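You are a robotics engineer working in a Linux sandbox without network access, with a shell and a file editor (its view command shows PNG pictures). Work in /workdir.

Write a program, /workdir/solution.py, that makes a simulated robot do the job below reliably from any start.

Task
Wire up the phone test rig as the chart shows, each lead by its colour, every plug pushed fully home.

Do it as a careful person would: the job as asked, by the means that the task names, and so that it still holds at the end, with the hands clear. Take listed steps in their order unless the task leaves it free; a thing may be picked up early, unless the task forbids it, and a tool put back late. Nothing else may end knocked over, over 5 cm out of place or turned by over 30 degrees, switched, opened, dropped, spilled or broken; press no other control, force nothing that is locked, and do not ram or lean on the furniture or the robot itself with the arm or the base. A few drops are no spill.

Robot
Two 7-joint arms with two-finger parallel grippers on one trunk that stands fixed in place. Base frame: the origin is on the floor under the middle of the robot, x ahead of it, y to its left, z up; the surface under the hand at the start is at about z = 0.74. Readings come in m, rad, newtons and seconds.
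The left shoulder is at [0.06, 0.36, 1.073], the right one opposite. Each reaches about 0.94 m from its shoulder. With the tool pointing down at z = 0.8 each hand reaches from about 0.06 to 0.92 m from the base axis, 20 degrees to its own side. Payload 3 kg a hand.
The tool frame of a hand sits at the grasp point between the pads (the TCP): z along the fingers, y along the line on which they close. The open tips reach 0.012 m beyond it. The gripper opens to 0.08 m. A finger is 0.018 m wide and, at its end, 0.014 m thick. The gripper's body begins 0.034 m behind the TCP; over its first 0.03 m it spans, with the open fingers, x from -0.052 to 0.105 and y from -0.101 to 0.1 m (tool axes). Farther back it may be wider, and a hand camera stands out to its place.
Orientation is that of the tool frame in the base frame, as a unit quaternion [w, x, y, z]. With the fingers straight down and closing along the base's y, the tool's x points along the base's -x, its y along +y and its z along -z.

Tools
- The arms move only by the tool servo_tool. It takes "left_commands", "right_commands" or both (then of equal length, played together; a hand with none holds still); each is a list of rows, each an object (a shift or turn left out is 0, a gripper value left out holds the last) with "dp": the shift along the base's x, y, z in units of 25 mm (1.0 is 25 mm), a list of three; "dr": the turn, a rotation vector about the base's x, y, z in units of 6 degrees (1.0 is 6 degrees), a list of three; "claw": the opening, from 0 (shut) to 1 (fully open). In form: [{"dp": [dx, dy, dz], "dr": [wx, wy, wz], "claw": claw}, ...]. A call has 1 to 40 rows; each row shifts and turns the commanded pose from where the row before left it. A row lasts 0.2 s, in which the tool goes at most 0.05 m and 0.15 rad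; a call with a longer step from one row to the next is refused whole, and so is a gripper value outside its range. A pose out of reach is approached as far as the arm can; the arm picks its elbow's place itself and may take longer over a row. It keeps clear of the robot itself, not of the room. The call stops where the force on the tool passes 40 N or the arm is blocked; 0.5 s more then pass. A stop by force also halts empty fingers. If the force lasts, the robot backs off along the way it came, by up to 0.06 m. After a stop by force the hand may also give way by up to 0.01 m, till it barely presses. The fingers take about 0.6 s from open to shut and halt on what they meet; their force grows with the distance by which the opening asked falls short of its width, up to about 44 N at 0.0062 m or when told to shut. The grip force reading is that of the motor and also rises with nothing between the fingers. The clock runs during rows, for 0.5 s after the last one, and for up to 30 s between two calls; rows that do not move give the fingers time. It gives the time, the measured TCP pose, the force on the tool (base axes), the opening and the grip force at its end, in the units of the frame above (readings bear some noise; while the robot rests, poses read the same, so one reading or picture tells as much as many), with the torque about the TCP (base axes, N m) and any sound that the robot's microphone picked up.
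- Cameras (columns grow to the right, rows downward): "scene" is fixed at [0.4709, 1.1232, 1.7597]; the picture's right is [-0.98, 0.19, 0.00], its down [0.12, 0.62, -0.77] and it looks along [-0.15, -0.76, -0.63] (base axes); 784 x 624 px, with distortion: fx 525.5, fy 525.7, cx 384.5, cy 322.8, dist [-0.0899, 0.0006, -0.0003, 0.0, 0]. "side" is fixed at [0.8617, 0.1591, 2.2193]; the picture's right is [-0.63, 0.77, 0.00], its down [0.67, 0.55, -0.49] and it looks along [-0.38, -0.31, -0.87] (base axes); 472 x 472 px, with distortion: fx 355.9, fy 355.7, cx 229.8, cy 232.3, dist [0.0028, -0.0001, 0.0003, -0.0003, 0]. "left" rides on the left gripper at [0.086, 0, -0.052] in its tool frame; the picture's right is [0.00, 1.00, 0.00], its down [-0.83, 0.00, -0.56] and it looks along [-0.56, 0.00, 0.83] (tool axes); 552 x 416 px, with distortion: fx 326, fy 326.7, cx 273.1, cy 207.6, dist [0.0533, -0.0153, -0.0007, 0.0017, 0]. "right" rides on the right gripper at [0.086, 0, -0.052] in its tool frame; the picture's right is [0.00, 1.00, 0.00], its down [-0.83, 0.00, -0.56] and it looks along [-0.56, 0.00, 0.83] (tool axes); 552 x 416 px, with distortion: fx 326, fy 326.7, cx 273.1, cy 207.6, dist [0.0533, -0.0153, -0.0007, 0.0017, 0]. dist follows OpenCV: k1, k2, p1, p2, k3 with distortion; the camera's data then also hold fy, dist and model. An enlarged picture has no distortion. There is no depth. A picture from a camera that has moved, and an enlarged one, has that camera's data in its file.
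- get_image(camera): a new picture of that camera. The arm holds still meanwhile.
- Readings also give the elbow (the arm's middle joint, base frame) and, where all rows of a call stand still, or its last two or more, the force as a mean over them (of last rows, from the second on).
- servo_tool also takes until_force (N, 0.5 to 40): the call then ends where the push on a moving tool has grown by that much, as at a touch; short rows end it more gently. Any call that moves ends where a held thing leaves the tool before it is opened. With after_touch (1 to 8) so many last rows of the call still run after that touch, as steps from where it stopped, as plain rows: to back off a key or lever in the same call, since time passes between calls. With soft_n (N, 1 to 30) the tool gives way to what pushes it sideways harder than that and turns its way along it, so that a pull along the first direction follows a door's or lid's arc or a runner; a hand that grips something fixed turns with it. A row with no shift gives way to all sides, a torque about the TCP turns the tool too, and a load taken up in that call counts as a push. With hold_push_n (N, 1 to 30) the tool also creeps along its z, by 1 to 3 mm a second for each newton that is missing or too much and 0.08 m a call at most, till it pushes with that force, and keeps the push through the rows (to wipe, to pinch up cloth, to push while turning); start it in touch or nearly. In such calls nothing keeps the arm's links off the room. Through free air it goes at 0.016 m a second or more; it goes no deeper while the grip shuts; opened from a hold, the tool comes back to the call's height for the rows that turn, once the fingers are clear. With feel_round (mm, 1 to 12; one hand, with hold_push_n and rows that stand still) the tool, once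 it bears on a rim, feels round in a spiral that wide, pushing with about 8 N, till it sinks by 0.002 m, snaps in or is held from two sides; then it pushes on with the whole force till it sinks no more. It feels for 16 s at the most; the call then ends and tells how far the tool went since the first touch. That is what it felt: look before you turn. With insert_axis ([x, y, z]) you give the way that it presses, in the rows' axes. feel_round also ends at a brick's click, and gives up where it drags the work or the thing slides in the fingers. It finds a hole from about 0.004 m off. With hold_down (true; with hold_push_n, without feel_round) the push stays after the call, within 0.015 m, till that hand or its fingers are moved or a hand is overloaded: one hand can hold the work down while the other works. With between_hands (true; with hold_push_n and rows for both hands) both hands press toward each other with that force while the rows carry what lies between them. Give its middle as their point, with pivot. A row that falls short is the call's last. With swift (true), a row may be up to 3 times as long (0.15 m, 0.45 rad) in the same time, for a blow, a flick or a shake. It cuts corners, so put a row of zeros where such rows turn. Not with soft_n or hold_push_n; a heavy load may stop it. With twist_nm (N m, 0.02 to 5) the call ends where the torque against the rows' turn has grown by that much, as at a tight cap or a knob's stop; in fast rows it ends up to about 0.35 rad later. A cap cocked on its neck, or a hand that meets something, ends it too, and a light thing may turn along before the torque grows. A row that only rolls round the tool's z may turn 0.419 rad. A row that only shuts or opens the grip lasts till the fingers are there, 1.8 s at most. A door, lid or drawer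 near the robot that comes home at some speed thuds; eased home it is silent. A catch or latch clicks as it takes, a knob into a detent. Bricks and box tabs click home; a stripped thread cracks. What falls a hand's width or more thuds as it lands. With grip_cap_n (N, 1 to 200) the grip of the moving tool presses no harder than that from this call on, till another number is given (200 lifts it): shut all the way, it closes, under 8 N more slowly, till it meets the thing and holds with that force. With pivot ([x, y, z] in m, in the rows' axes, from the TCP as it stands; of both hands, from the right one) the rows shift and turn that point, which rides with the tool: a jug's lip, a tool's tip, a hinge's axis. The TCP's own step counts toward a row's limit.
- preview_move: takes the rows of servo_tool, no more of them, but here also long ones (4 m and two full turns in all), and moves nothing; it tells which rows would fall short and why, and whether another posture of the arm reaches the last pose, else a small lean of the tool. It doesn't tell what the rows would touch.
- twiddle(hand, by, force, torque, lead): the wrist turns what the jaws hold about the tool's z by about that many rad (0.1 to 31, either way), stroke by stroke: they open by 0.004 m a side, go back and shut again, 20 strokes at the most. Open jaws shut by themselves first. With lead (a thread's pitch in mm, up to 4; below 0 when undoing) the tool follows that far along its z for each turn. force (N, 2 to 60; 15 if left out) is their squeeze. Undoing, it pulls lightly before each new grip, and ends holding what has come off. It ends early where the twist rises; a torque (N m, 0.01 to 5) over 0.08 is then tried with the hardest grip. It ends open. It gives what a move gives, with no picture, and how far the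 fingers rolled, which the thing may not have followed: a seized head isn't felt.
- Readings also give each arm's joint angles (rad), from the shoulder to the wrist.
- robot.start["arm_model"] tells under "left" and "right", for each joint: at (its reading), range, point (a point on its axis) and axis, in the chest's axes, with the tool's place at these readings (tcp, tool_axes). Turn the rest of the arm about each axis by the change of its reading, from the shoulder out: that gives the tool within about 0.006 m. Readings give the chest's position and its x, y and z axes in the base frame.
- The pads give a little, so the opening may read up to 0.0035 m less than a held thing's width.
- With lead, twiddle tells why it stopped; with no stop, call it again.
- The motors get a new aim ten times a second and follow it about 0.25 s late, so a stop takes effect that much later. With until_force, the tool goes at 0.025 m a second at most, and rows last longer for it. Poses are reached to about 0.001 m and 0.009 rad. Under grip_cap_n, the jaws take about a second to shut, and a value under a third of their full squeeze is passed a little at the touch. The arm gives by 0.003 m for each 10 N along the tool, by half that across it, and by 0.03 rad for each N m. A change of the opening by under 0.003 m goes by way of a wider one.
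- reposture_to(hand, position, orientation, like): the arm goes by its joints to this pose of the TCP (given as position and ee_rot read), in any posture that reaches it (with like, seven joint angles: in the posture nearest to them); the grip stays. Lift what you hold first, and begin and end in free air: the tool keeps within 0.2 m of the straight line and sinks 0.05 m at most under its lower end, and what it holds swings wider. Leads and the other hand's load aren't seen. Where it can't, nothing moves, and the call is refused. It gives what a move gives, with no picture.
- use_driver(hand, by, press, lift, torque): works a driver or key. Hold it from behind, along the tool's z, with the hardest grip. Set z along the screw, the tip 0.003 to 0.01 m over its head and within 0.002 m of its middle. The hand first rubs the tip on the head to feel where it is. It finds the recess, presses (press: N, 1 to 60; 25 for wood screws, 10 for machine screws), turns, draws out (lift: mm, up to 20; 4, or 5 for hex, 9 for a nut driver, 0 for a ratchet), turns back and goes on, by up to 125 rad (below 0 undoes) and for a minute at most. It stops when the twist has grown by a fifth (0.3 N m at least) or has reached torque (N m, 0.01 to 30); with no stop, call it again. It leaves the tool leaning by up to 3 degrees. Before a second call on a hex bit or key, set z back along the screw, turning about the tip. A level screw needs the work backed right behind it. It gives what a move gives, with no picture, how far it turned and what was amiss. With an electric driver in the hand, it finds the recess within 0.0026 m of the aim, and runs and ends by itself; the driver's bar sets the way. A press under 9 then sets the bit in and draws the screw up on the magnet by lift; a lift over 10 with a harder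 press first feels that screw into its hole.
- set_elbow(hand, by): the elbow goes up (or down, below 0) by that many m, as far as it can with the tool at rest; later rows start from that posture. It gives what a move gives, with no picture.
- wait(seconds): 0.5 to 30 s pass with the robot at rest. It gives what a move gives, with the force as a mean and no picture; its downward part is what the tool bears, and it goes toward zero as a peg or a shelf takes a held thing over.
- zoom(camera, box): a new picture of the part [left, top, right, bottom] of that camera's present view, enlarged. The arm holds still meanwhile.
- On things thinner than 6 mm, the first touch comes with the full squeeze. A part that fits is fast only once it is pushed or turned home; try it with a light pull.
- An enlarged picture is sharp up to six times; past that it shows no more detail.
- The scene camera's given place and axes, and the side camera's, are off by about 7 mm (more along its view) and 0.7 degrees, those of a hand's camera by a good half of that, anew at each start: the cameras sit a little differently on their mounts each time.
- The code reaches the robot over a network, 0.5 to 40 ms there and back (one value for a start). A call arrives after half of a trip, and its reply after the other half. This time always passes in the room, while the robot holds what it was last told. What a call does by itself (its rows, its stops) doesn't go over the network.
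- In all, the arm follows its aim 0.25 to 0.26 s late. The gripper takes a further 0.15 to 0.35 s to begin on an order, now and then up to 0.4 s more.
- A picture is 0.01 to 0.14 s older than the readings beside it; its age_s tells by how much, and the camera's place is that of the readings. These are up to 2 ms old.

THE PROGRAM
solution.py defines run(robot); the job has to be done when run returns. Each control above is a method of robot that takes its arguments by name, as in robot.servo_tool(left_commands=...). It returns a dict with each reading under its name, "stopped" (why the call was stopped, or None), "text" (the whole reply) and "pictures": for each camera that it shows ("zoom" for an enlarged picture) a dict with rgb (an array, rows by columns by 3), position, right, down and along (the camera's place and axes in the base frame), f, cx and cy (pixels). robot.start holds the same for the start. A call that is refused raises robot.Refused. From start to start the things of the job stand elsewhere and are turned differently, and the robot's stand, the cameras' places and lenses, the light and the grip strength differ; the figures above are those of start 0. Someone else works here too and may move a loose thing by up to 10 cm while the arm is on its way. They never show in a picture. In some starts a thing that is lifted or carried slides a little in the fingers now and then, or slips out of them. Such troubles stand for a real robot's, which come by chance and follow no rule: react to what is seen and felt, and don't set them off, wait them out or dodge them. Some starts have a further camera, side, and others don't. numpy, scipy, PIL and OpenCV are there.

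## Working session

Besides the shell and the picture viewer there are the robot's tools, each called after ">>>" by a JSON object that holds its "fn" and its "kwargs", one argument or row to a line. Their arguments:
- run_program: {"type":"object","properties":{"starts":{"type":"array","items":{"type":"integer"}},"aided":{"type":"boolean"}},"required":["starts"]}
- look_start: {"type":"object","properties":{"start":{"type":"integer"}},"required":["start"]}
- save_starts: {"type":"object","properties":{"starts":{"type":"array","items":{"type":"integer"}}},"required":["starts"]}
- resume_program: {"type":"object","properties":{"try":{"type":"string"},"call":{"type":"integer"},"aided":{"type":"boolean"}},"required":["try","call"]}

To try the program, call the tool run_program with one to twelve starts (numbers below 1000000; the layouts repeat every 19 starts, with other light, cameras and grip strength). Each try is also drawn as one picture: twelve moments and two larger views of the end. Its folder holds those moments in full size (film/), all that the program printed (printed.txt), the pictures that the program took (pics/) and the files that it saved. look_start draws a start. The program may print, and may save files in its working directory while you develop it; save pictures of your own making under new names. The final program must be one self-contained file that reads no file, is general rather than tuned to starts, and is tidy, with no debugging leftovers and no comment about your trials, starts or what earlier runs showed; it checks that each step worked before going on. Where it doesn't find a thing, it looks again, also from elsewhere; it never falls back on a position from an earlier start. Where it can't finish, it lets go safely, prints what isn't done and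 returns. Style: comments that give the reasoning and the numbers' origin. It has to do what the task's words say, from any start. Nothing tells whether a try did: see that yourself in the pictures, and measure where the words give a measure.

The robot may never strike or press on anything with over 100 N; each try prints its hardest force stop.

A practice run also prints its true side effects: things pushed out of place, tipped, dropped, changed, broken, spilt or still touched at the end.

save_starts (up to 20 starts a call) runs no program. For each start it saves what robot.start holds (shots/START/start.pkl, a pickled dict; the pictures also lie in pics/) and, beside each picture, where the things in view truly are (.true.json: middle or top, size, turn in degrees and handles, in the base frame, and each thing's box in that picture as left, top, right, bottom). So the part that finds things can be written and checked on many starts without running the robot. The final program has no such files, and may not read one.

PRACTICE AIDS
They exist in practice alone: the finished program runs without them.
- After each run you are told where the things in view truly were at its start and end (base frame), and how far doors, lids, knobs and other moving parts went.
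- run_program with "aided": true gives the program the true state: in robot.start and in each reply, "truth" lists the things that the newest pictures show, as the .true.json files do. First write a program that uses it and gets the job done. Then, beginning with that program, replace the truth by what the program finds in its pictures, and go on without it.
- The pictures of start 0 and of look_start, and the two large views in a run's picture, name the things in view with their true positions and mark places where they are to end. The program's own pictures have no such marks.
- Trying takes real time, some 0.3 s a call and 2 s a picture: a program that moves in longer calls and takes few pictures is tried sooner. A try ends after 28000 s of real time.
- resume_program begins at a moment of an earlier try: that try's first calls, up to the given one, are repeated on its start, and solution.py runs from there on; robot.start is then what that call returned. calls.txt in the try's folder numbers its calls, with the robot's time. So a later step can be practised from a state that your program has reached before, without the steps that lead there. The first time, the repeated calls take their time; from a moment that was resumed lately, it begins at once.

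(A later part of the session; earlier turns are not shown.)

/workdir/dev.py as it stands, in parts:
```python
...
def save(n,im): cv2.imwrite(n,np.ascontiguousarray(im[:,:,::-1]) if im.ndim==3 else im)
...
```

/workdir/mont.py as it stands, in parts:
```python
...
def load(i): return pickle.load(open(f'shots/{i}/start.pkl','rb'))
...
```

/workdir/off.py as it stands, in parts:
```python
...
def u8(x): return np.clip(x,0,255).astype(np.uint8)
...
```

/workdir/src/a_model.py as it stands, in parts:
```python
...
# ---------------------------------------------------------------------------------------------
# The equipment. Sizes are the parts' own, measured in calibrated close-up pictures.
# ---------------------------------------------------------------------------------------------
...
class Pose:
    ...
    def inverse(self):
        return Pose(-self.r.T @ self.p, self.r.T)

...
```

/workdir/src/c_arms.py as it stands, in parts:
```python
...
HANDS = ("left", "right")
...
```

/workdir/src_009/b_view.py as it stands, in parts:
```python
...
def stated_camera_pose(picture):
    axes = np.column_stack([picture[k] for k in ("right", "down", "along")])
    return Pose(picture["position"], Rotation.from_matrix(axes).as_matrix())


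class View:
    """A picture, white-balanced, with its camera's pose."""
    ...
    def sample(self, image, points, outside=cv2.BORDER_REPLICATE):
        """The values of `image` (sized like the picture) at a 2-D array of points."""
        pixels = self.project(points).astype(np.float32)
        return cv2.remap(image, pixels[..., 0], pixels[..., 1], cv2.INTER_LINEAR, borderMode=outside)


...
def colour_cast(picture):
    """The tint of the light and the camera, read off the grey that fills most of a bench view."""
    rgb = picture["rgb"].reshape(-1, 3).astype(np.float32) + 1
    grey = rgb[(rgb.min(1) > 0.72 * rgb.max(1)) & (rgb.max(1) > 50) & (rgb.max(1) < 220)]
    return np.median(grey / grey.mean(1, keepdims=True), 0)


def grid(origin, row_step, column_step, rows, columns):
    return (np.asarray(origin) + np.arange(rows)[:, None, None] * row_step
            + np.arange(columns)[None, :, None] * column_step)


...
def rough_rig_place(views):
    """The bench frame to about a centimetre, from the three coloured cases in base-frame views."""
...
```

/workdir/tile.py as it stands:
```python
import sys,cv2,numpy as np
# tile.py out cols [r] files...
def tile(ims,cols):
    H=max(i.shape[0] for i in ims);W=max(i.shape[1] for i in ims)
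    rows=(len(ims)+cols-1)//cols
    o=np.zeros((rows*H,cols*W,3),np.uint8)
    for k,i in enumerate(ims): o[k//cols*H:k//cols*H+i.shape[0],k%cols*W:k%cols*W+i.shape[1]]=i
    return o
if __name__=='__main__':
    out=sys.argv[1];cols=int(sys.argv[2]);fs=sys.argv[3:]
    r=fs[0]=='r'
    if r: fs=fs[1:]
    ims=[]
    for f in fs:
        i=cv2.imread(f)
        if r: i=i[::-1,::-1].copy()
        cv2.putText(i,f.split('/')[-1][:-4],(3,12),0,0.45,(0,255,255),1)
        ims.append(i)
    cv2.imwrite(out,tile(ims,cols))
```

View /workdir/v/a.png

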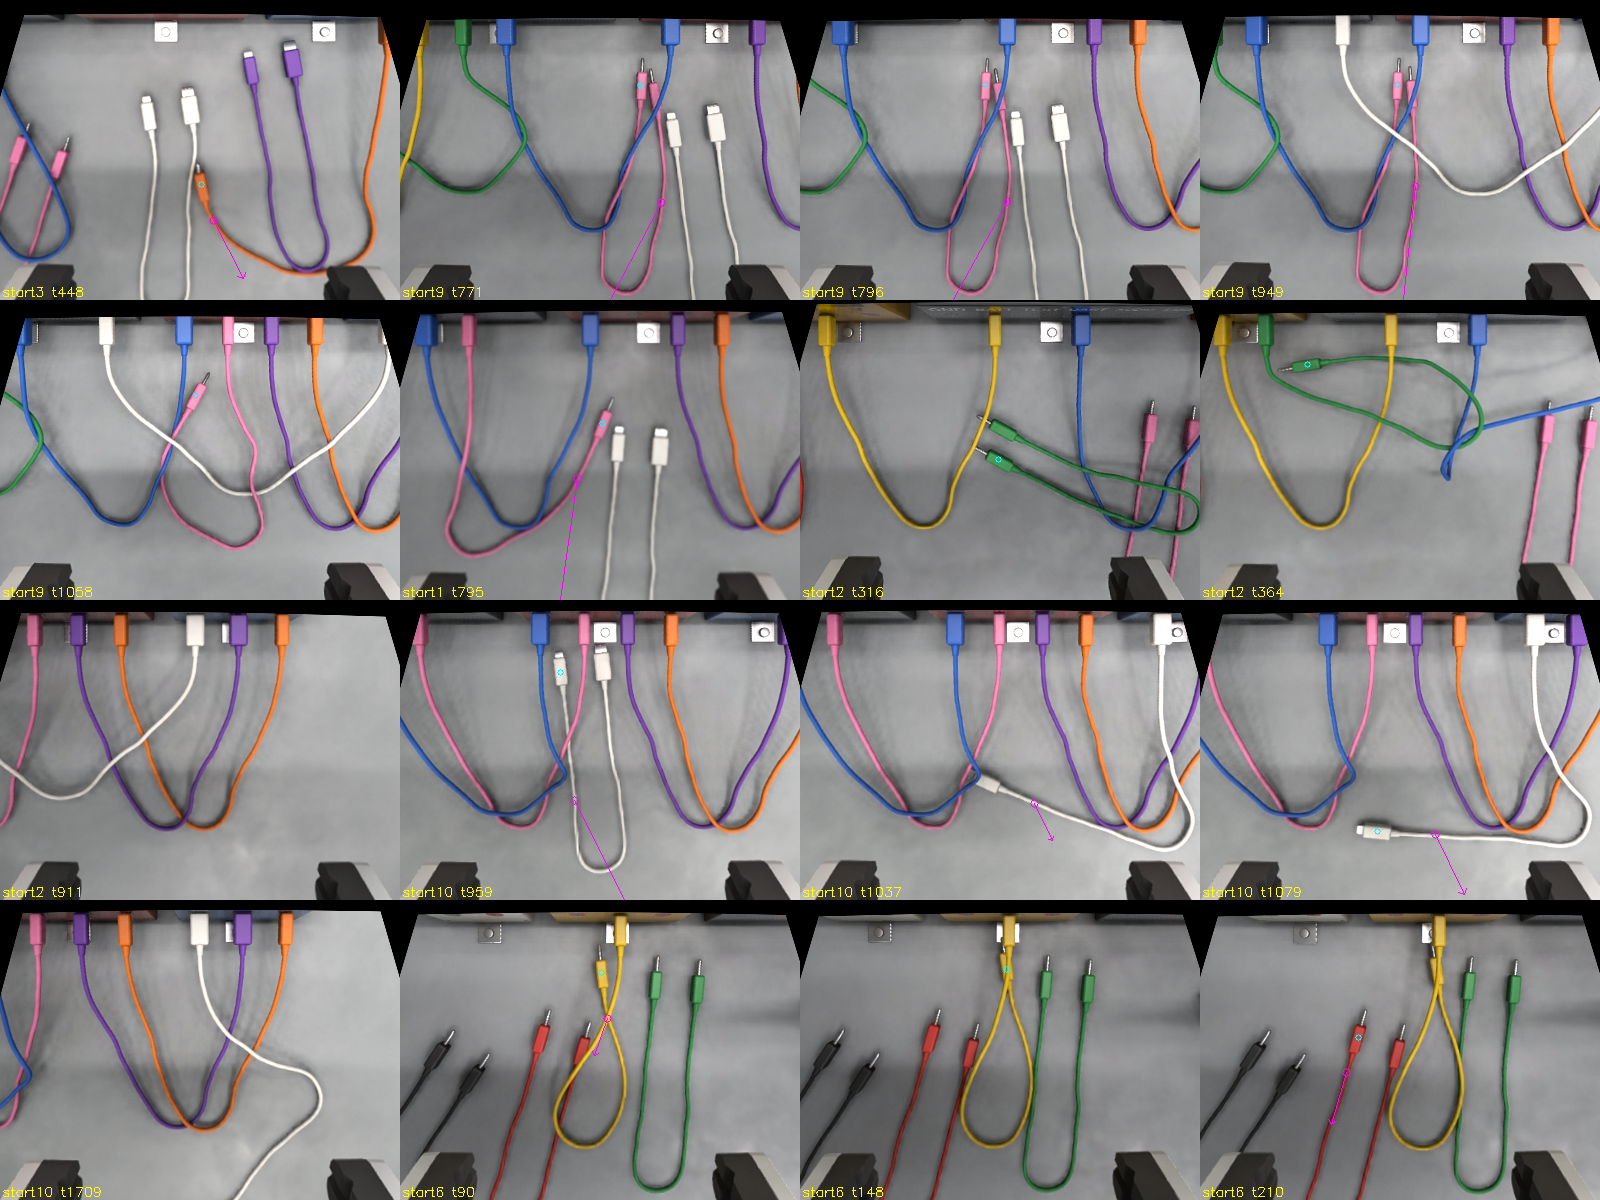

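```bash
cd /workdir && ls shots/3 shots/3/pics | head -20 | tr '\n' ' '; cat > t11.py <<'E'
from off import *
import pickle
ims=[]
for k in (0,1,3,6,10,15,16,17):
    s=pickle.load(open(f'shots/{k}/start.pkl','rb')); P=s['pictures']
    import io,contextlib
    with contextlib.redirect_stdout(io.StringIO()):
        fr=rough_rig_place([View(P[h],stated_camera_pose(P[h]),colour_cast(P[h])) for h in HANDS])
    v=View(P['scene'],fr.inverse()@stated_camera_pose(P['scene']))
    st=0.003
    im=u8(v.sample(v.rgb,grid([0.05,0.25,0],-st*X,-st*Y,200,400))*1.2)
    for x in (-0.3,-0.4): cv2.line(im,(0,int((0.05-x)/st)),(15,int((0.05-x)/st)),(255,0,0),1)
    cv2.putText(im,'%d face %.2f y %.2f'%(k,fr.p[0],fr.p[1]),(2,196),0,.45,(255,255,0),1); ims.append(im)
save('v/a.png',tile(ims,4))
E
rm v/a.png; python3 t11.py
```

```text
shots/3: pics start.pkl  shots/3/pics: 000_left.json 000_left.png 000_left.true.json 000_right.json 000_right.png 000_right.true.json 000_scene.json 000_scene.png 000_scene.true.json 000_side.json 000_side.png 000_side.true.json 
```

View /workdir/v/a.png

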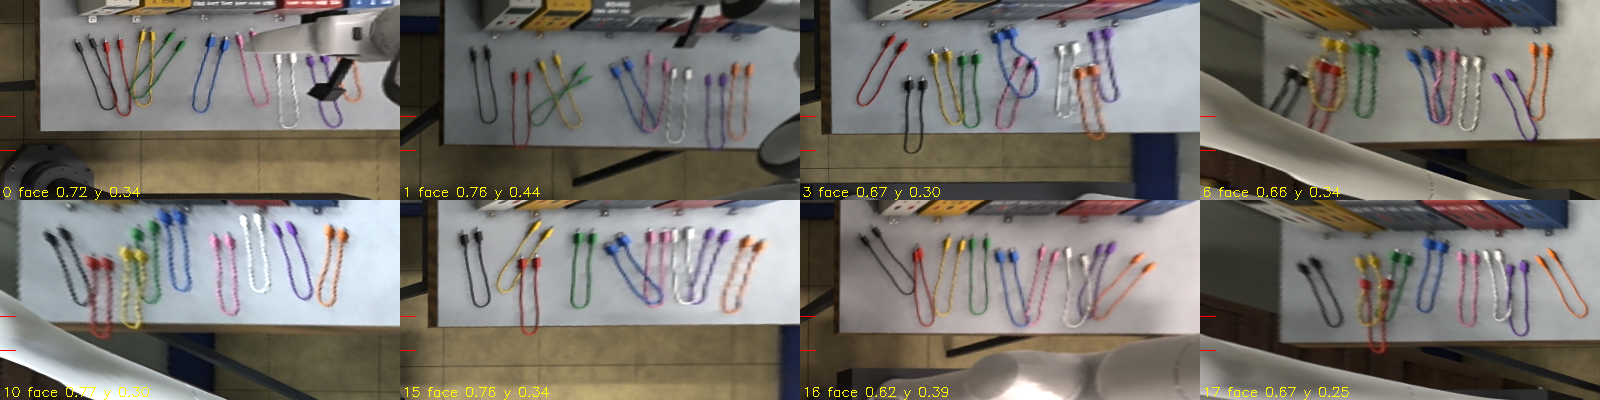

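```bash
cd /workdir && wc -l src/*.py && cat src/a_model.py src/b_view.py
```

```text
  146 src/a_model.py
  178 src/b_view.py
  144 src/c_arms.py
  263 src/d_find.py
  135 src/e_grip.py
  409 src/g_job.py
 1275 total
"""Wire up the phone test rig as its chart shows.

The two hand cameras are first calibrated on the rig's own sockets. Then, plug by plug: one hand
finds the plug from above and picks it up, the other hand's camera measures from the side how it
sits in the fingers, and the plug is felt into its socket until it snaps home.

Places are in the bench frame (metres): the origin lies on the bench under the leftmost socket, x
points into the instruments, y to the left and z up. Loose plugs therefore have x < 0.
"""
from collections import Counter, namedtuple
from itertools import product

import cv2
import numpy as np
from scipy.optimize import least_squares
from scipy.spatial.transform import Rotation
import pickle  #DBG
LOG = []  #DBG
def log(*a):  #DBG
    if not LOG: LOG.append(open('log.txt', 'w'))  #DBG
    print(*[np.round(v, 4).tolist() if isinstance(v, (np.ndarray, float)) else v for v in a], file=LOG[0], flush=True)  #DBG

# ---------------------------------------------------------------------------------------------
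# The equipment. Sizes are the parts' own, measured in calibrated close-up pictures.
# ---------------------------------------------------------------------------------------------

BENCH_Z = 0.74          # the bench top in the base frame, as the robot's data sheet gives it
SOCKET_PITCH = 0.038
SOCKET_Z = 0.036
BOX_MARGIN = 0.025      # a case reaches this far beyond its outer sockets
BOX_DEPTH = 0.15

# Name, height, distance from the previous socket to its first one, and its sockets.
INSTRUMENTS = [
    ("SUPPLY", 0.102, 0.0, [("-", "banana"), ("+", "banana")]),
    ("METER", 0.093, 0.073, [("A", "banana"), ("COM", "banana"), ("V", "banana")]),
    ("FIXTURE", 0.070, 0.072, [("GND", "banana"), ("BATT", "banana"), ("TEST", "banana"),
                               ("UART", "uart"), ("AUDIO", "audio"), ("USB", "usb-c")]),
    ("PROGRAMMER", 0.070, 0.068, [("UART", "uart"), ("AUDIO", "audio"), ("USB", "usb-c"),
                                  ("12V", "barrel")]),
    ("HUB", 0.070, 0.065, [("1", "usb-a"), ("2", "usb-a"), ("12V", "barrel")]),
]

# Width and height of the moulded body, length of the metal tip, and the half sizes of the inner
# outline printed round the socket (one number for a circle).
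Kind = namedtuple("Kind", "width height tip outline")
KINDS = {
    "banana": Kind(0.011, 0.011, 0.016, (0.0029,)),
    "audio": Kind(0.010, 0.010, 0.014, (0.0027,)),
    "barrel": Kind(0.011, 0.011, 0.0095, (0.0037,)),
    "uart": Kind(0.015, 0.012, 0.013, (0.0068, 0.005)),
    "usb-c": Kind(0.012, 0.007, 0.0065, (0.0052, 0.0024)),
    "usb-a": Kind(0.016, 0.008, 0.010, (0.007, 0.0032)),
}
BODY_LENGTH = 0.028     # of every plug
BOOT_LENGTH = 0.009     # the tapered strain relief behind the body
CABLE_LENGTH = 0.40

# Hue (degrees) and saturation of the coloured leads once the grey bench is balanced to neutral.
HUES = {"pink": (337, 0.40), "red": (2, 0.62), "orange": (23, 0.70), "yellow": (45, 0.70),
        "green": (132, 0.52), "blue": (220, 0.65), "purple": (268, 0.48)}
COLOURS = list(HUES) + ["black", "white"]

Socket = namedtuple("Socket", "name kind place")


def lay_out_rig():
    """The sockets from left to right, and each instrument's case as (low corner, high corner)."""
    sockets, cases, y = [], {}, 0.0
    for box, height, gap, ports in INSTRUMENTS:
        first = y - gap
        for i, (label, kind) in enumerate(ports):
            y = first - i * SOCKET_PITCH
            sockets.append(Socket(f"{box} {label}", kind, np.array([0.0, y, SOCKET_Z])))
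        cases[box] = (np.array([0.0, y - BOX_MARGIN, 0.0]),
                      np.array([BOX_DEPTH, first + BOX_MARGIN, height]))
    return sockets, cases


SOCKETS, CASES = lay_out_rig()
X, Y, Z = np.eye(3)


class Trouble(Exception):
    """A step did not work; the message says what was seen or felt."""


# ---------------------------------------------------------------------------------------------
# Poses
# ---------------------------------------------------------------------------------------------

class Pose:
    """A rigid placement: position p and rotation matrix r."""

    def __init__(self, p=(0, 0, 0), r=np.eye(3)):
        self.p, self.r = np.array(p, float), np.array(r, float)

    def __matmul__(self, other):
        return Pose(self.apply(other.p), self.r @ other.r)

    def apply(self, points):
        return np.asarray(points) @ self.r.T + self.p

    def inverse(self):
        return Pose(-self.r.T @ self.p, self.r.T)

    def shifted(self, by):
        return Pose(self.p + by, self.r)

    def turn_to(self, other):
        return Rotation.from_matrix(other.r @ self.r.T).as_rotvec()

    def toward(self, other, share):
        return Pose(self.p + share * (other.p - self.p), turned(share * self.turn_to(other)) @ self.r)

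    @property
    def heading(self):
        return np.arctan2(self.r[1, 0], self.r[0, 0])


def turned(rotation_vector):
    return Rotation.from_rotvec(rotation_vector).as_matrix()


def unit(v):
    return v / np.linalg.norm(v, axis=-1, keepdims=True)


def wrap(angle):
    return (angle + np.pi) % (2 * np.pi) - np.pi


def camera_behind(heading, tilt):
    """Fingers down but for `tilt` toward `heading`; the camera trails and looks that way."""
    return turned(heading * Z) @ turned(-tilt * Y) @ np.diag([-1.0, 1.0, -1.0])


def camera_ahead(heading, tilt):
    """The same with the hand turned round, so that the tilt lifts the camera over the cases."""
    return camera_behind(heading + np.pi, -tilt)


def ramp(value, low, high):
    return np.clip((value - low) / (high - low), 0, 1)


# ---------------------------------------------------------------------------------------------
# Pictures
# ---------------------------------------------------------------------------------------------

def stated_camera_pose(picture):
    axes = np.column_stack([picture[k] for k in ("right", "down", "along")])
    return Pose(picture["position"], Rotation.from_matrix(axes).as_matrix())


class View:
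    """A picture, white-balanced, with its camera's pose."""

    def __init__(self, picture, pose, cast=(1, 1, 1)):
        self.picture, self.pose = picture, pose
        self.rgb = picture["rgb"].astype(np.float32) / np.float32(cast)

    def project(self, points):
        c = (np.asarray(points) - self.pose.p) @ self.pose.r
        depth = np.maximum(c[..., 2], 1e-4)
        # The lens model folds back far outside the picture, so such points are held at its rim.
        x, y = np.clip(c[..., 0] / depth, -1.3, 1.3), np.clip(c[..., 1] / depth, -1.3, 1.3)
        data = self.picture
        k1, k2, p1, p2, k3 = data.get("dist", np.zeros(5))
        rr = x * x + y * y
        gain = 1 + rr * (k1 + rr * (k2 + rr * k3))
        u = x * gain + 2 * p1 * x * y + p2 * (rr + 2 * x * x)
        v = y * gain + 2 * p2 * x * y + p1 * (rr + 2 * y * y)
        return np.stack([data["f"] * u + data["cx"], data.get("fy", data["f"]) * v + data["cy"]], -1)

    def shows(self, points, border=0):
        pixels, size = self.project(points), np.array(self.rgb.shape[1::-1])
        return ((pixels >= border) & (pixels <= size - 1 - border)).all(-1)

    def sample(self, image, points, outside=cv2.BORDER_REPLICATE):
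        """The values of `image` (sized like the picture) at a 2-D array of points."""
        pixels = self.project(points).astype(np.float32)
        return cv2.remap(image, pixels[..., 0], pixels[..., 1], cv2.INTER_LINEAR, borderMode=outside)


def blurred(image, sigma):
    return cv2.GaussianBlur(image, (0, 0), sigma)


def hue_match(rgb, colour):
    """0..1: how fully a pixel is covered by this coloured lead."""
    hue, saturation = HUES[colour]
    hsv = cv2.cvtColor(np.maximum(rgb, 1e-3).astype(np.float32), cv2.COLOR_RGB2HSV)
    off = np.abs((hsv[..., 0] - hue + 180) % 360 - 180)
    # The closest hues are 21 degrees apart; a half-covered pixel has half the saturation.
    return ramp(-off, -14, -8) * ramp(hsv[..., 1] / saturation, 0.25, 0.75) * ramp(hsv[..., 2], 12, 25)


def colour_cast(picture):
    """The tint of the light and the camera, read off the grey that fills most of a bench view."""
    rgb = picture["rgb"].reshape(-1, 3).astype(np.float32) + 1
    grey = rgb[(rgb.min(1) > 0.72 * rgb.max(1)) & (rgb.max(1) > 50) & (rgb.max(1) < 220)]
    return np.median(grey / grey.mean(1, keepdims=True), 0)


def grid(origin, row_step, column_step, rows, columns):
    return (np.asarray(origin) + np.arange(rows)[:, None, None] * row_step
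            + np.arange(columns)[None, :, None] * column_step)


# ---------------------------------------------------------------------------------------------
# Finding the rig, and calibrating the cameras on it
# ---------------------------------------------------------------------------------------------

def rough_rig_place(views):
    """The bench frame to about a centimetre, from the three coloured cases in base-frame views."""
    places = grid([0.5, -0.1, BENCH_Z], 0.006 * X, 0.006 * Y, 75, 140).reshape(-1, 1, 3)
    scores = []
    for box, colour in (("METER", "yellow"), ("PROGRAMMER", "red"), ("HUB", "blue")):
        low, high = CASES[box]
        across = np.linspace(low[1] + 0.008, high[1] - 0.008, 9)
        inside = [(x, y, z) for y in across
                  for x, z in ((0.005, high[2]), (0.04, high[2]), (0, 0.008), (0, 0.02))]
        outside = [(x, y, 0) for y in across for x in (-0.008, -0.02)]
        outside += [(0, y, z) for y in (low[1] - 0.008, high[1] + 0.008) for z in (0.02, 0.04, 0.06)]
        best = 0
        for view in views:
            match = hue_match(view.rgb, colour).astype(np.float32)
            on, off = (view.sample(match, places + np.array(points), cv2.BORDER_CONSTANT).mean(1)
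                       for points in (inside, outside))
            best = np.maximum(best, on - off)
        scores.append(best)
    total = np.sum(scores, 0)
    if total.max() < 1.0:       # less than two of the three cases fit
        raise Trouble("the instruments were not found")
    log('rough', places[total.argmax(), 0], np.array(scores)[:, total.argmax()])  #DBG
    return Pose(places[total.argmax(), 0])


FACE_STEP = 0.00025     # metres per pixel of a squared-up front panel


def line_strength(image):
    """Strong on thin lines and on edges alike, as an outline is one or the other by its case."""
    return blurred(np.abs(blurred(image, 1.2) - blurred(image, 3.5)), 1.5)


def socket_template(kind):
    """The two outlines printed round a socket: 15.5 mm across if round, else 21 x 15.5 mm."""
    z, y = np.abs(np.mgrid[-40:41, -52:53]) * FACE_STEP
    inner = KINDS[kind].outline
    if len(inner) == 1:
        gaps = [np.hypot(y, z) - radius for radius in (inner[0], 0.0077)]
    else:
        gaps = [np.maximum(y - a, z - b) for a, b in (inner, (0.0105, 0.0077))]
    return sum(np.exp(-0.5 * (gap / 0.0009) ** 2) for gap in gaps).astype(np.float32)


def peak(score):
    """Row and column of the highest value, to a fraction of a pixel; None if it is at the rim."""
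    i, j = np.unravel_index(score.argmax(), score.shape)
    if not (0 < i < score.shape[0] - 1 and 0 < j < score.shape[1] - 1):
        return None
    return np.array([k + 0.5 * (a - c) / min(a - 2 * b + c, -1e-9)
                     for k, (a, b, c) in ((i, score[i - 1:i + 2, j]), (j, score[i, j - 1:j + 2]))])


def find_sockets(view, reach):
    """(socket, pixel) for the sockets that the view shows within `reach` of where they should be."""
    grey, margin, found = np.log(view.rgb.mean(2) + 20), int(reach / FACE_STEP), []
    for socket in SOCKETS:
        if not view.shows(socket.place, 20) or unit(socket.place - view.pose.p)[0] < 0.45:
            continue
        template = socket_template(socket.kind)
        rows, columns = np.array(template.shape) + 2 * margin
        corner = socket.place + FACE_STEP * (rows // 2 * Z + columns // 2 * Y)
        panel = view.sample(grey, grid(corner, -FACE_STEP * Z, -FACE_STEP * Y, rows, columns))
        score = cv2.matchTemplate(line_strength(panel), template, cv2.TM_CCOEFF_NORMED)
        at = peak(score)
        if at is not None and score.max() > 0.3:
            down, right = (at - margin) * FACE_STEP
            found.append((socket, view.project(socket.place - down * Z - right * Y)))
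    return found


def calibrate(shots, bench):
    """Fit the bench frame and each camera's mounting error to pictures of the sockets.

    `shots` maps each hand to its pictures. Returns the frame, the errors and the mean miss.
    """
    def unpack(v):
        frame = Pose(bench.p + v[:3], turned(v[3] * Z))
        return frame, {hand: Pose(e[:3], turned(e[3:])) for hand, e in zip(shots, v[4:].reshape(-1, 6))}

    views = [(hand, stated_camera_pose(picture), View(picture, None))
             for hand in shots for picture in shots[hand]]

    def place_views(v):
        frame, errors = unpack(v)
        for hand, stated, view in views:
            view.pose = frame.inverse() @ stated @ errors[hand]

    def misses(v):
        place_views(v)
        return np.concatenate([((view.project(places) - pixels) / view.picture["f"]
                                * np.linalg.norm(places - view.pose.p, axis=1)[:, None]).ravel()
                               for view, places, pixels in seen])

    # The data sheet's mounting errors (4 mm, 0.4 degrees) serve as a weak prior.
    spread = np.array([1, 1, 0.002, 0.1] + len(shots) * (3 * [0.004] + 3 * [0.007]))
    v = np.zeros(len(spread))
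    for reach, noise in ((0.014, 0.001), (0.006, 0.0003), (0.003, 0.00015)):
        place_views(v)
        seen = [(view, np.array([s.place for s, _ in found]), np.array([p for _, p in found]))
                for _, _, view in views if (found := find_sockets(view, reach))]
        if len(seen) < 0.7 * len(views):
            raise Trouble("too few sockets were seen to calibrate the cameras")
        fit = least_squares(lambda u: np.r_[misses(u) / noise, u / spread], v, loss="cauchy", x_scale=0.001)
        v = fit.x
        log('calib', [len(s[1]) for s in seen], np.median(np.abs(misses(v))) * 1e3, v * 1e3)  #DBG
    calibrate.fit, calibrate.seen, calibrate.miss = fit, seen, misses(v)  #DBG
    return *unpack(v), np.median(np.abs(misses(v)))
```

```bash
cd /workdir && cat src/c_arms.py src/e_grip.py
```

```text
# ---------------------------------------------------------------------------------------------
# The arms and their cameras
# ---------------------------------------------------------------------------------------------

HANDS = ("left", "right")
SIDE = {"left": 1, "right": -1}
OTHER = {"left": "right", "right": "left"}
CAMERA_PLACE = np.array([0.086, 0.0, -0.052])   # in the tool frame, from the data sheet
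CAMERA_LEAN = np.radians(34)                    # of its line of sight toward the fingers
FULL_OPENING = 0.08


def camera_at(place, rotation):
    """The tool pose that puts the hand's camera at `place`."""
    return Pose(place - rotation @ CAMERA_PLACE, rotation)


def looking_at(target, distance, heading, dip, lift=0.0):
    """A camera-behind pose that sees `target` from `dip` above it, `lift` off the picture's middle."""
    sight = turned(heading * Z) @ turned(dip * Y) @ X
    return camera_at(target - distance * sight,
                     camera_behind(heading, np.pi / 2 - dip - CAMERA_LEAN - lift))


class Arms:
    """Moves both hands and takes their pictures, all in the bench frame."""

    def __init__(self, robot):
        self.robot, self.reading = robot, robot.start
        self.frame = Pose()
        self.mount_errors = {hand: Pose() for hand in HANDS}
        self.casts = {hand: np.ones(3) for hand in HANDS}
        # Rows are relative to the pose last commanded, so that is kept (in the base frame).
        self.aims = {hand: self.pose(hand) for hand in HANDS}
        self.sounds = []

    def pose(self, hand):
        w, x, y, z = self.reading[hand + "_ee_rot"]
        rotation = Rotation.from_quat([x, y, z, w]).as_matrix()
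        return self.frame.inverse() @ Pose(self.reading[hand + "_position"], rotation)

    def width(self, hand):
        return self.reading[hand + "_width"]

    def force(self, hand):
        return np.array(self.reading[hand + "_contact_force"]) @ self.frame.r

    def listen(self, reply):
        self.sounds += str(reply.get("heard") or "").replace(",", " ").split()

    def servo(self, rows, **options):
        """Play rows for one or both hands. Returns why the robot stopped early, or None."""
        count = max(map(len, rows.values()))
        for first in range(0, count, 40):
            self.reading = self.robot.servo_tool(
                **{hand + "_commands": (own + [{}] * count)[:count][first:first + 40]
                   for hand, own in rows.items()}, **options)
            self.listen(self.reading)
            self.calls += 1  #DBG
            for hand in rows: log('   .', self.calls, self.reading['time'], hand[0], self.pose(hand).p, 'e', ((self.frame @ self.pose(hand)).p - self.aims[hand].p).round(4) * 1e3, 'F', self.force(hand).round(1), 'w', self.width(hand), 'q', np.round(self.reading[hand + '_joint angles'], 1), self.reading.get('heard') or '', (self.reading['stopped'] or '')[:150])  #DBG
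            if self.reading["stopped"] or "hold_push_n" in options:
                self.aims.update({hand: self.frame @ self.pose(hand) for hand in rows})
                return self.reading["stopped"]
        return None
    calls, frame_known, tag = 0, None, ''  #DBG

    def move(self, paths, pace=0.045, openings=None, **options):
        """Take the named hands through their lists of poses in step, at most `pace` m a row."""
        rows = {hand: [] for hand in paths}
        for hand in paths:
            # About half of the servo's error outlasts a move; that half is made up for in the next.
            self.aims[hand] = self.aims[hand].toward(self.frame @ self.pose(hand), 0.5)
        for poses in zip(*paths.values()):
            steps = {}
            for hand, pose in zip(paths, poses):
                start, self.aims[hand] = self.aims[hand], self.frame @ pose
                steps[hand] = self.aims[hand].p - start.p, start.turn_to(self.aims[hand])
            needed = max(max(np.linalg.norm(shift) / pace, np.linalg.norm(turn) / 0.14)
                         for shift, turn in steps.values())
            middles = np.arange(int(needed) + 3) + 0.5
            speeds = np.minimum(2, np.minimum(middles, middles[::-1]))      # ease in and out
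            for hand, (shift, turn) in steps.items():
                rows[hand] += [{"dp": list(share * shift / 0.025), "dr": list(share * np.degrees(turn) / 6)}
                               for share in speeds / speeds.sum()]
        for hand, opening in (openings or {}).items():
            rows[hand][0]["claw"] = opening / FULL_OPENING
        return self.servo(rows, **options)

    def settle(self, hand, pose, tolerance=0.0008):
        for _ in range(3):
            if np.linalg.norm(self.pose(hand).p - pose.p) < tolerance:
                break
            self.move({hand: [pose]})

    def set_fingers(self, hand, opening):
        # The gripper begins up to 0.75 s late and needs up to 0.6 s.
        self.servo({hand: [{"claw": opening / FULL_OPENING}, {}, {}]})

    def picture(self, hand, box=None):
        self.calls += 1  #DBG
        if self.frame_known is None: log('SHOT')  #DBG
        reply = self.robot.zoom(camera=hand, box=box) if box else self.robot.get_image(camera=hand)
        self.listen(reply)
        if reply.get("heard"): log('NOTE heard in picture', reply["heard"])  #DBG
        return reply["pictures"]["zoom" if box else hand]

    def camera_pose(self, hand, picture):
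        return self.frame.inverse() @ stated_camera_pose(picture) @ self.mount_errors[hand]

    def look(self, hand, target=None, zoom=1):
        """A view from the hand's camera: the whole picture, or the part round `target` enlarged."""
        box = None
        if target is not None:
            whole = View(self.robot.start["pictures"][hand], self.pose(hand) @ self.mounts[hand])
            size = np.array(whole.rgb.shape[1::-1])
            corner = np.clip(whole.project(target) - size / zoom / 2, 0, size - size / zoom)
            box = [int(v) for v in (*corner, *(corner + size / zoom))]
        picture = self.picture(hand, box)
        view = View(picture, self.camera_pose(hand, picture), self.casts[hand])
        view.name = '%03d_%s' % (self.calls, hand if box is None else 'zoom')  #DBG
        log('VIEW', view.name, hand, np.r_[view.pose.p, Rotation.from_matrix(view.pose.r).as_rotvec(), self.casts[hand]].round(6).tolist(), np.r_[self.pose(OTHER[hand]).p, Rotation.from_matrix(self.pose(OTHER[hand]).r).as_rotvec(), self.pose(hand).p, Rotation.from_matrix(self.pose(hand).r).as_rotvec()].round(6).tolist(), self.tag)  #DBG
        return view

    def find_rig(self):
        """Find the instruments, then calibrate both cameras on their sockets."""
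        pictures = self.robot.start["pictures"]
        stated = {hand: self.pose(hand).inverse() @ stated_camera_pose(pictures[hand]) for hand in HANDS}
        self.frame = rough_rig_place([View(pictures[hand], stated_camera_pose(pictures[hand]),
                                           colour_cast(pictures[hand])) for hand in HANDS])
        # Far, near, steep and slanting views keep the twelve mounting errors apart.
        shots = {hand: [] for hand in HANDS}
        for distance, *angles in ((0.36, 0, 35, 0), (0.22, 35, 37, 0), (0.20, 0, 55, 10),
                                  (0.21, 0, 33, 0), (0.22, -35, 37, 0)):
            self.move({hand: [looking_at([0, y, SOCKET_Z], distance, *np.radians(angles))]
                       for hand, y in zip(HANDS, (-0.13, -0.62))})
            for hand in HANDS:
                shots[hand].append(self.picture(hand))
        self.frame, self.mount_errors, miss = calibrate(shots, self.frame)
        self.frame_known = True  #DBG
        log('FRAME', self.frame.p, self.frame.heading, miss * 1e3)  #DBG
        self.mounts = {hand: stated[hand] @ self.mount_errors[hand] for hand in HANDS}
        self.casts = {hand: np.median([colour_cast(p) for p in shots[hand]], 0) for hand in HANDS}


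# ---------------------------------------------------------------------------------------------
# Where the hand fits
# ---------------------------------------------------------------------------------------------



def prism(outline, half_width):
    """Points, 6 mm apart, on a part with this outline in the tool's x-z plane."""
    sides = [np.linspace(a, b, int(np.hypot(*np.subtract(a, b)) / 0.006) + 2)
             for a, b in zip(outline, outline[1:])]
    across = np.linspace(-half_width, half_width, int(half_width / 0.003) + 2)
    return np.array([(x, y, z) for x, z in np.vstack(sides) for y in across])


HAND_SHAPE = np.vstack([
    prism([(-0.021, -0.1), (-0.021, -0.034), (0.021, -0.034), (0.021, -0.1)], 0.103),   # body
    prism([(-0.052, -0.081), (-0.052, -0.043), (-0.029, -0.043)], 0.016),               # box on its back
    prism([(0.021, -0.082), (0.072, -0.063), (0.095, -0.048), (0.108, -0.069)], 0.016)])  # camera


def hand_shape(opening):
    """Points on the hand in its own frame; the fingers thicken to 27 mm toward the body."""
    finger = np.array([(x, opening / 2 + share * np.interp(-z, (0.01, 0.03), (FINGER_THICKNESS, 0.027)), z)
                       for x in (-FINGER_HALF_WIDTH, 0, FINGER_HALF_WIDTH) for share in (0, 0.5, 1)
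                       for z in np.linspace(-0.034, FINGER_REACH, 9)])
    return np.vstack([HAND_SHAPE, finger, finger * (1, -1, 1)])


def obstacles(plugged):
    """Boxes round all that is rigid: the cases, the fixture's clamp and the plugs in sockets."""
    low, high = CASES["FIXTURE"]
    boxes = [*CASES.values(), (low + (0.04, 0.03, 0), high + (0, -0.03, 0.013))]
    for socket in plugged:
        half = np.array([0, KINDS[socket.kind].width, KINDS[socket.kind].height]) / 2
        boxes.append((socket.place - half - (BODY_LENGTH + BOOT_LENGTH) * X, socket.place + half))
    return np.array(boxes)


def clearance(tool, opening, boxes):
    points = tool.apply(hand_shape(opening))[:, None]
    return np.maximum(boxes[:, 0] - points, points - boxes[:, 1]).max(-1).min()


def grip_pose(place, heading, tilt, gap=0.001):
    """The tool with its fingertips centred on `place` and their lowest edge `gap` over the bench."""
    rotation = camera_ahead(heading, tilt)
    tips = np.array([*place, gap + FINGER_HALF_WIDTH * abs(np.sin(tilt))])
    return Pose(tips - FINGER_REACH * rotation[:, 2], rotation)


def lying(plug):
    """The pose of a plug that lies flat: x along it toward the tip, z up."""
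    return Pose([*plug.place, KINDS[plug.kind].height / 2], turned(plug.heading * Z))


def fitting_pose(place, heading, opening, boxes, tilts):
    """The grip pose at the first of these tilts (degrees) with room to come down to it, or None."""
    for tilt in np.radians(tilts):
        tool = grip_pose(place, heading, tilt)
        if all(clearance(tool.shifted(rise * Z), opening, boxes) > 0.0025 for rise in (0, 0.015, 0.03)):
            return tool
    return None


def crowding(bench, clutter, spots, opening, margin=0.0):
    """How much is in the way of the fingers at these (x, y, heading) spots.

    A cable that comes between the fingers is caught there and counts about 10; one under a
    finger's outer edge slips aside and counts about 1. A finger cannot get past another plug.
    """
    reach = opening / 2 + FINGER_THICKNESS + 0.001
    points = patch((-0.011 - margin, 0.011 + margin), (0, reach + margin), 0.001 + margin / 10)
    weights = np.interp(np.abs(points[:, 1]), (opening / 2 + margin, reach + margin), (1, 0.05))
    things, bodies = np.moveaxis(bench.at(clutter, placed(spots, points)), -1, 0)
    return (things * weights + 2.5 * bodies).mean(1) * 130


Grip = namedtuple("Grip", "cost tool opening")


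def plan_grip(plug, bench, clutter, boxes, headings):
    """The best way to take a plug by its body with the hand turned within `headings`, or None."""
    options = []
    for skew, back, room in product(np.radians([0, 10, -10, 20, -20, 32, -32]),
                                    (0.002, -0.002, 0.006, 0.010), (0.0045, 0.0025)):
        heading, place = plug.heading + skew, plug.place - back * toward(plug.heading)
        if headings[0] <= heading <= headings[1]:
            # The closing pads turn a skewed plug straight, if they have room for its corners.
            opening = KINDS[plug.kind].width + 2 * room + 0.02 * abs(np.sin(skew))
            cost = (crowding(bench, clutter, [*place, heading], opening)[0]
                    + 4 * abs(skew) + 150 * abs(back - 0.002) + 250 * (0.0045 - room))
            options.append((cost, place, heading, opening))
    for cost, place, heading, opening in sorted(options, key=lambda option: option[0]):
        # A tilt of 20 degrees carries the camera over the tallest case with some to spare.
        if tool := fitting_pose(place, heading, opening, boxes, (20, 28, 35)):
            return Grip(cost, tool, opening)
    return None


PINCH_OPENING = 0.013
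Pull = namedtuple("Pull", "cost start end")


def plan_pull(cable, bench, clutter, boxes, headings, anchor, dice):
    """Where to pinch a cable, and where to draw it to, so that its plug trails into the clear.

    `anchor` is where the lead's other end is plugged in, if it is.
    """
    options = []
    for i in range(6, min(len(cable), 30)):         # from just behind the boot to 18 cm from the plug
        place, away = cable[i, :2], cable[i - 1:i + 2, 2].mean()
        heading, skew = min(((np.clip(h, *headings), abs(np.clip(h, *headings) - h))
                             for h in (wrap(away), wrap(away + np.pi))), key=lambda pair: pair[1])
        start = fitting_pose(place, heading, PINCH_OPENING, boxes, (0, 15, 25, 35))
        if start is None or skew > 0.4:
            continue
        pinch_cost = crowding(bench, clutter, [*place, heading], PINCH_OPENING)[0] + 4 * skew + 0.12 * i
        for bend, steps in product(np.radians(np.arange(-80, 81, 20)), range(5, 24, 2)):
            direction = toward(away + bend)
            end = place + steps * TRACE_STEP * direction
            # The plug follows its cable like a train, and then the hand.
            spot = cable[steps] if steps < i else np.r_[place + (steps - i) * TRACE_STEP * direction, away + bend]
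            facing = wrap(spot[2] + np.pi)
            if not (BENCH_EDGE[0] + 0.02 < end[0] < -0.07 and end[1] < BENCH_EDGE[1] - 0.03):
                continue
            if anchor is not None and np.linalg.norm(end - anchor[:2]) > CABLE_LENGTH - i * TRACE_STEP:
                continue
            room = -spot[0] - 0.06 - 0.05 * abs(np.sin(facing))       # for the hand before the cases
            cost = (pinch_cost + crowding(bench, clutter, [*spot[:2], facing], 0.02, 0.008)[0] + 1.5 * abs(bend)
                    + 0.08 * steps + 2 * facing ** 2 + 300 * max(0, -room) + dice())
            options.append((cost, start, end, np.clip(heading + bend, *headings)))
    for cost, start, end, heading in sorted(options, key=lambda option: option[0]):
        if finish := fitting_pose(end, heading, PINCH_OPENING, boxes, (0, 15, 25, 35)):
            return Pull(cost, start, finish)
    return None
```

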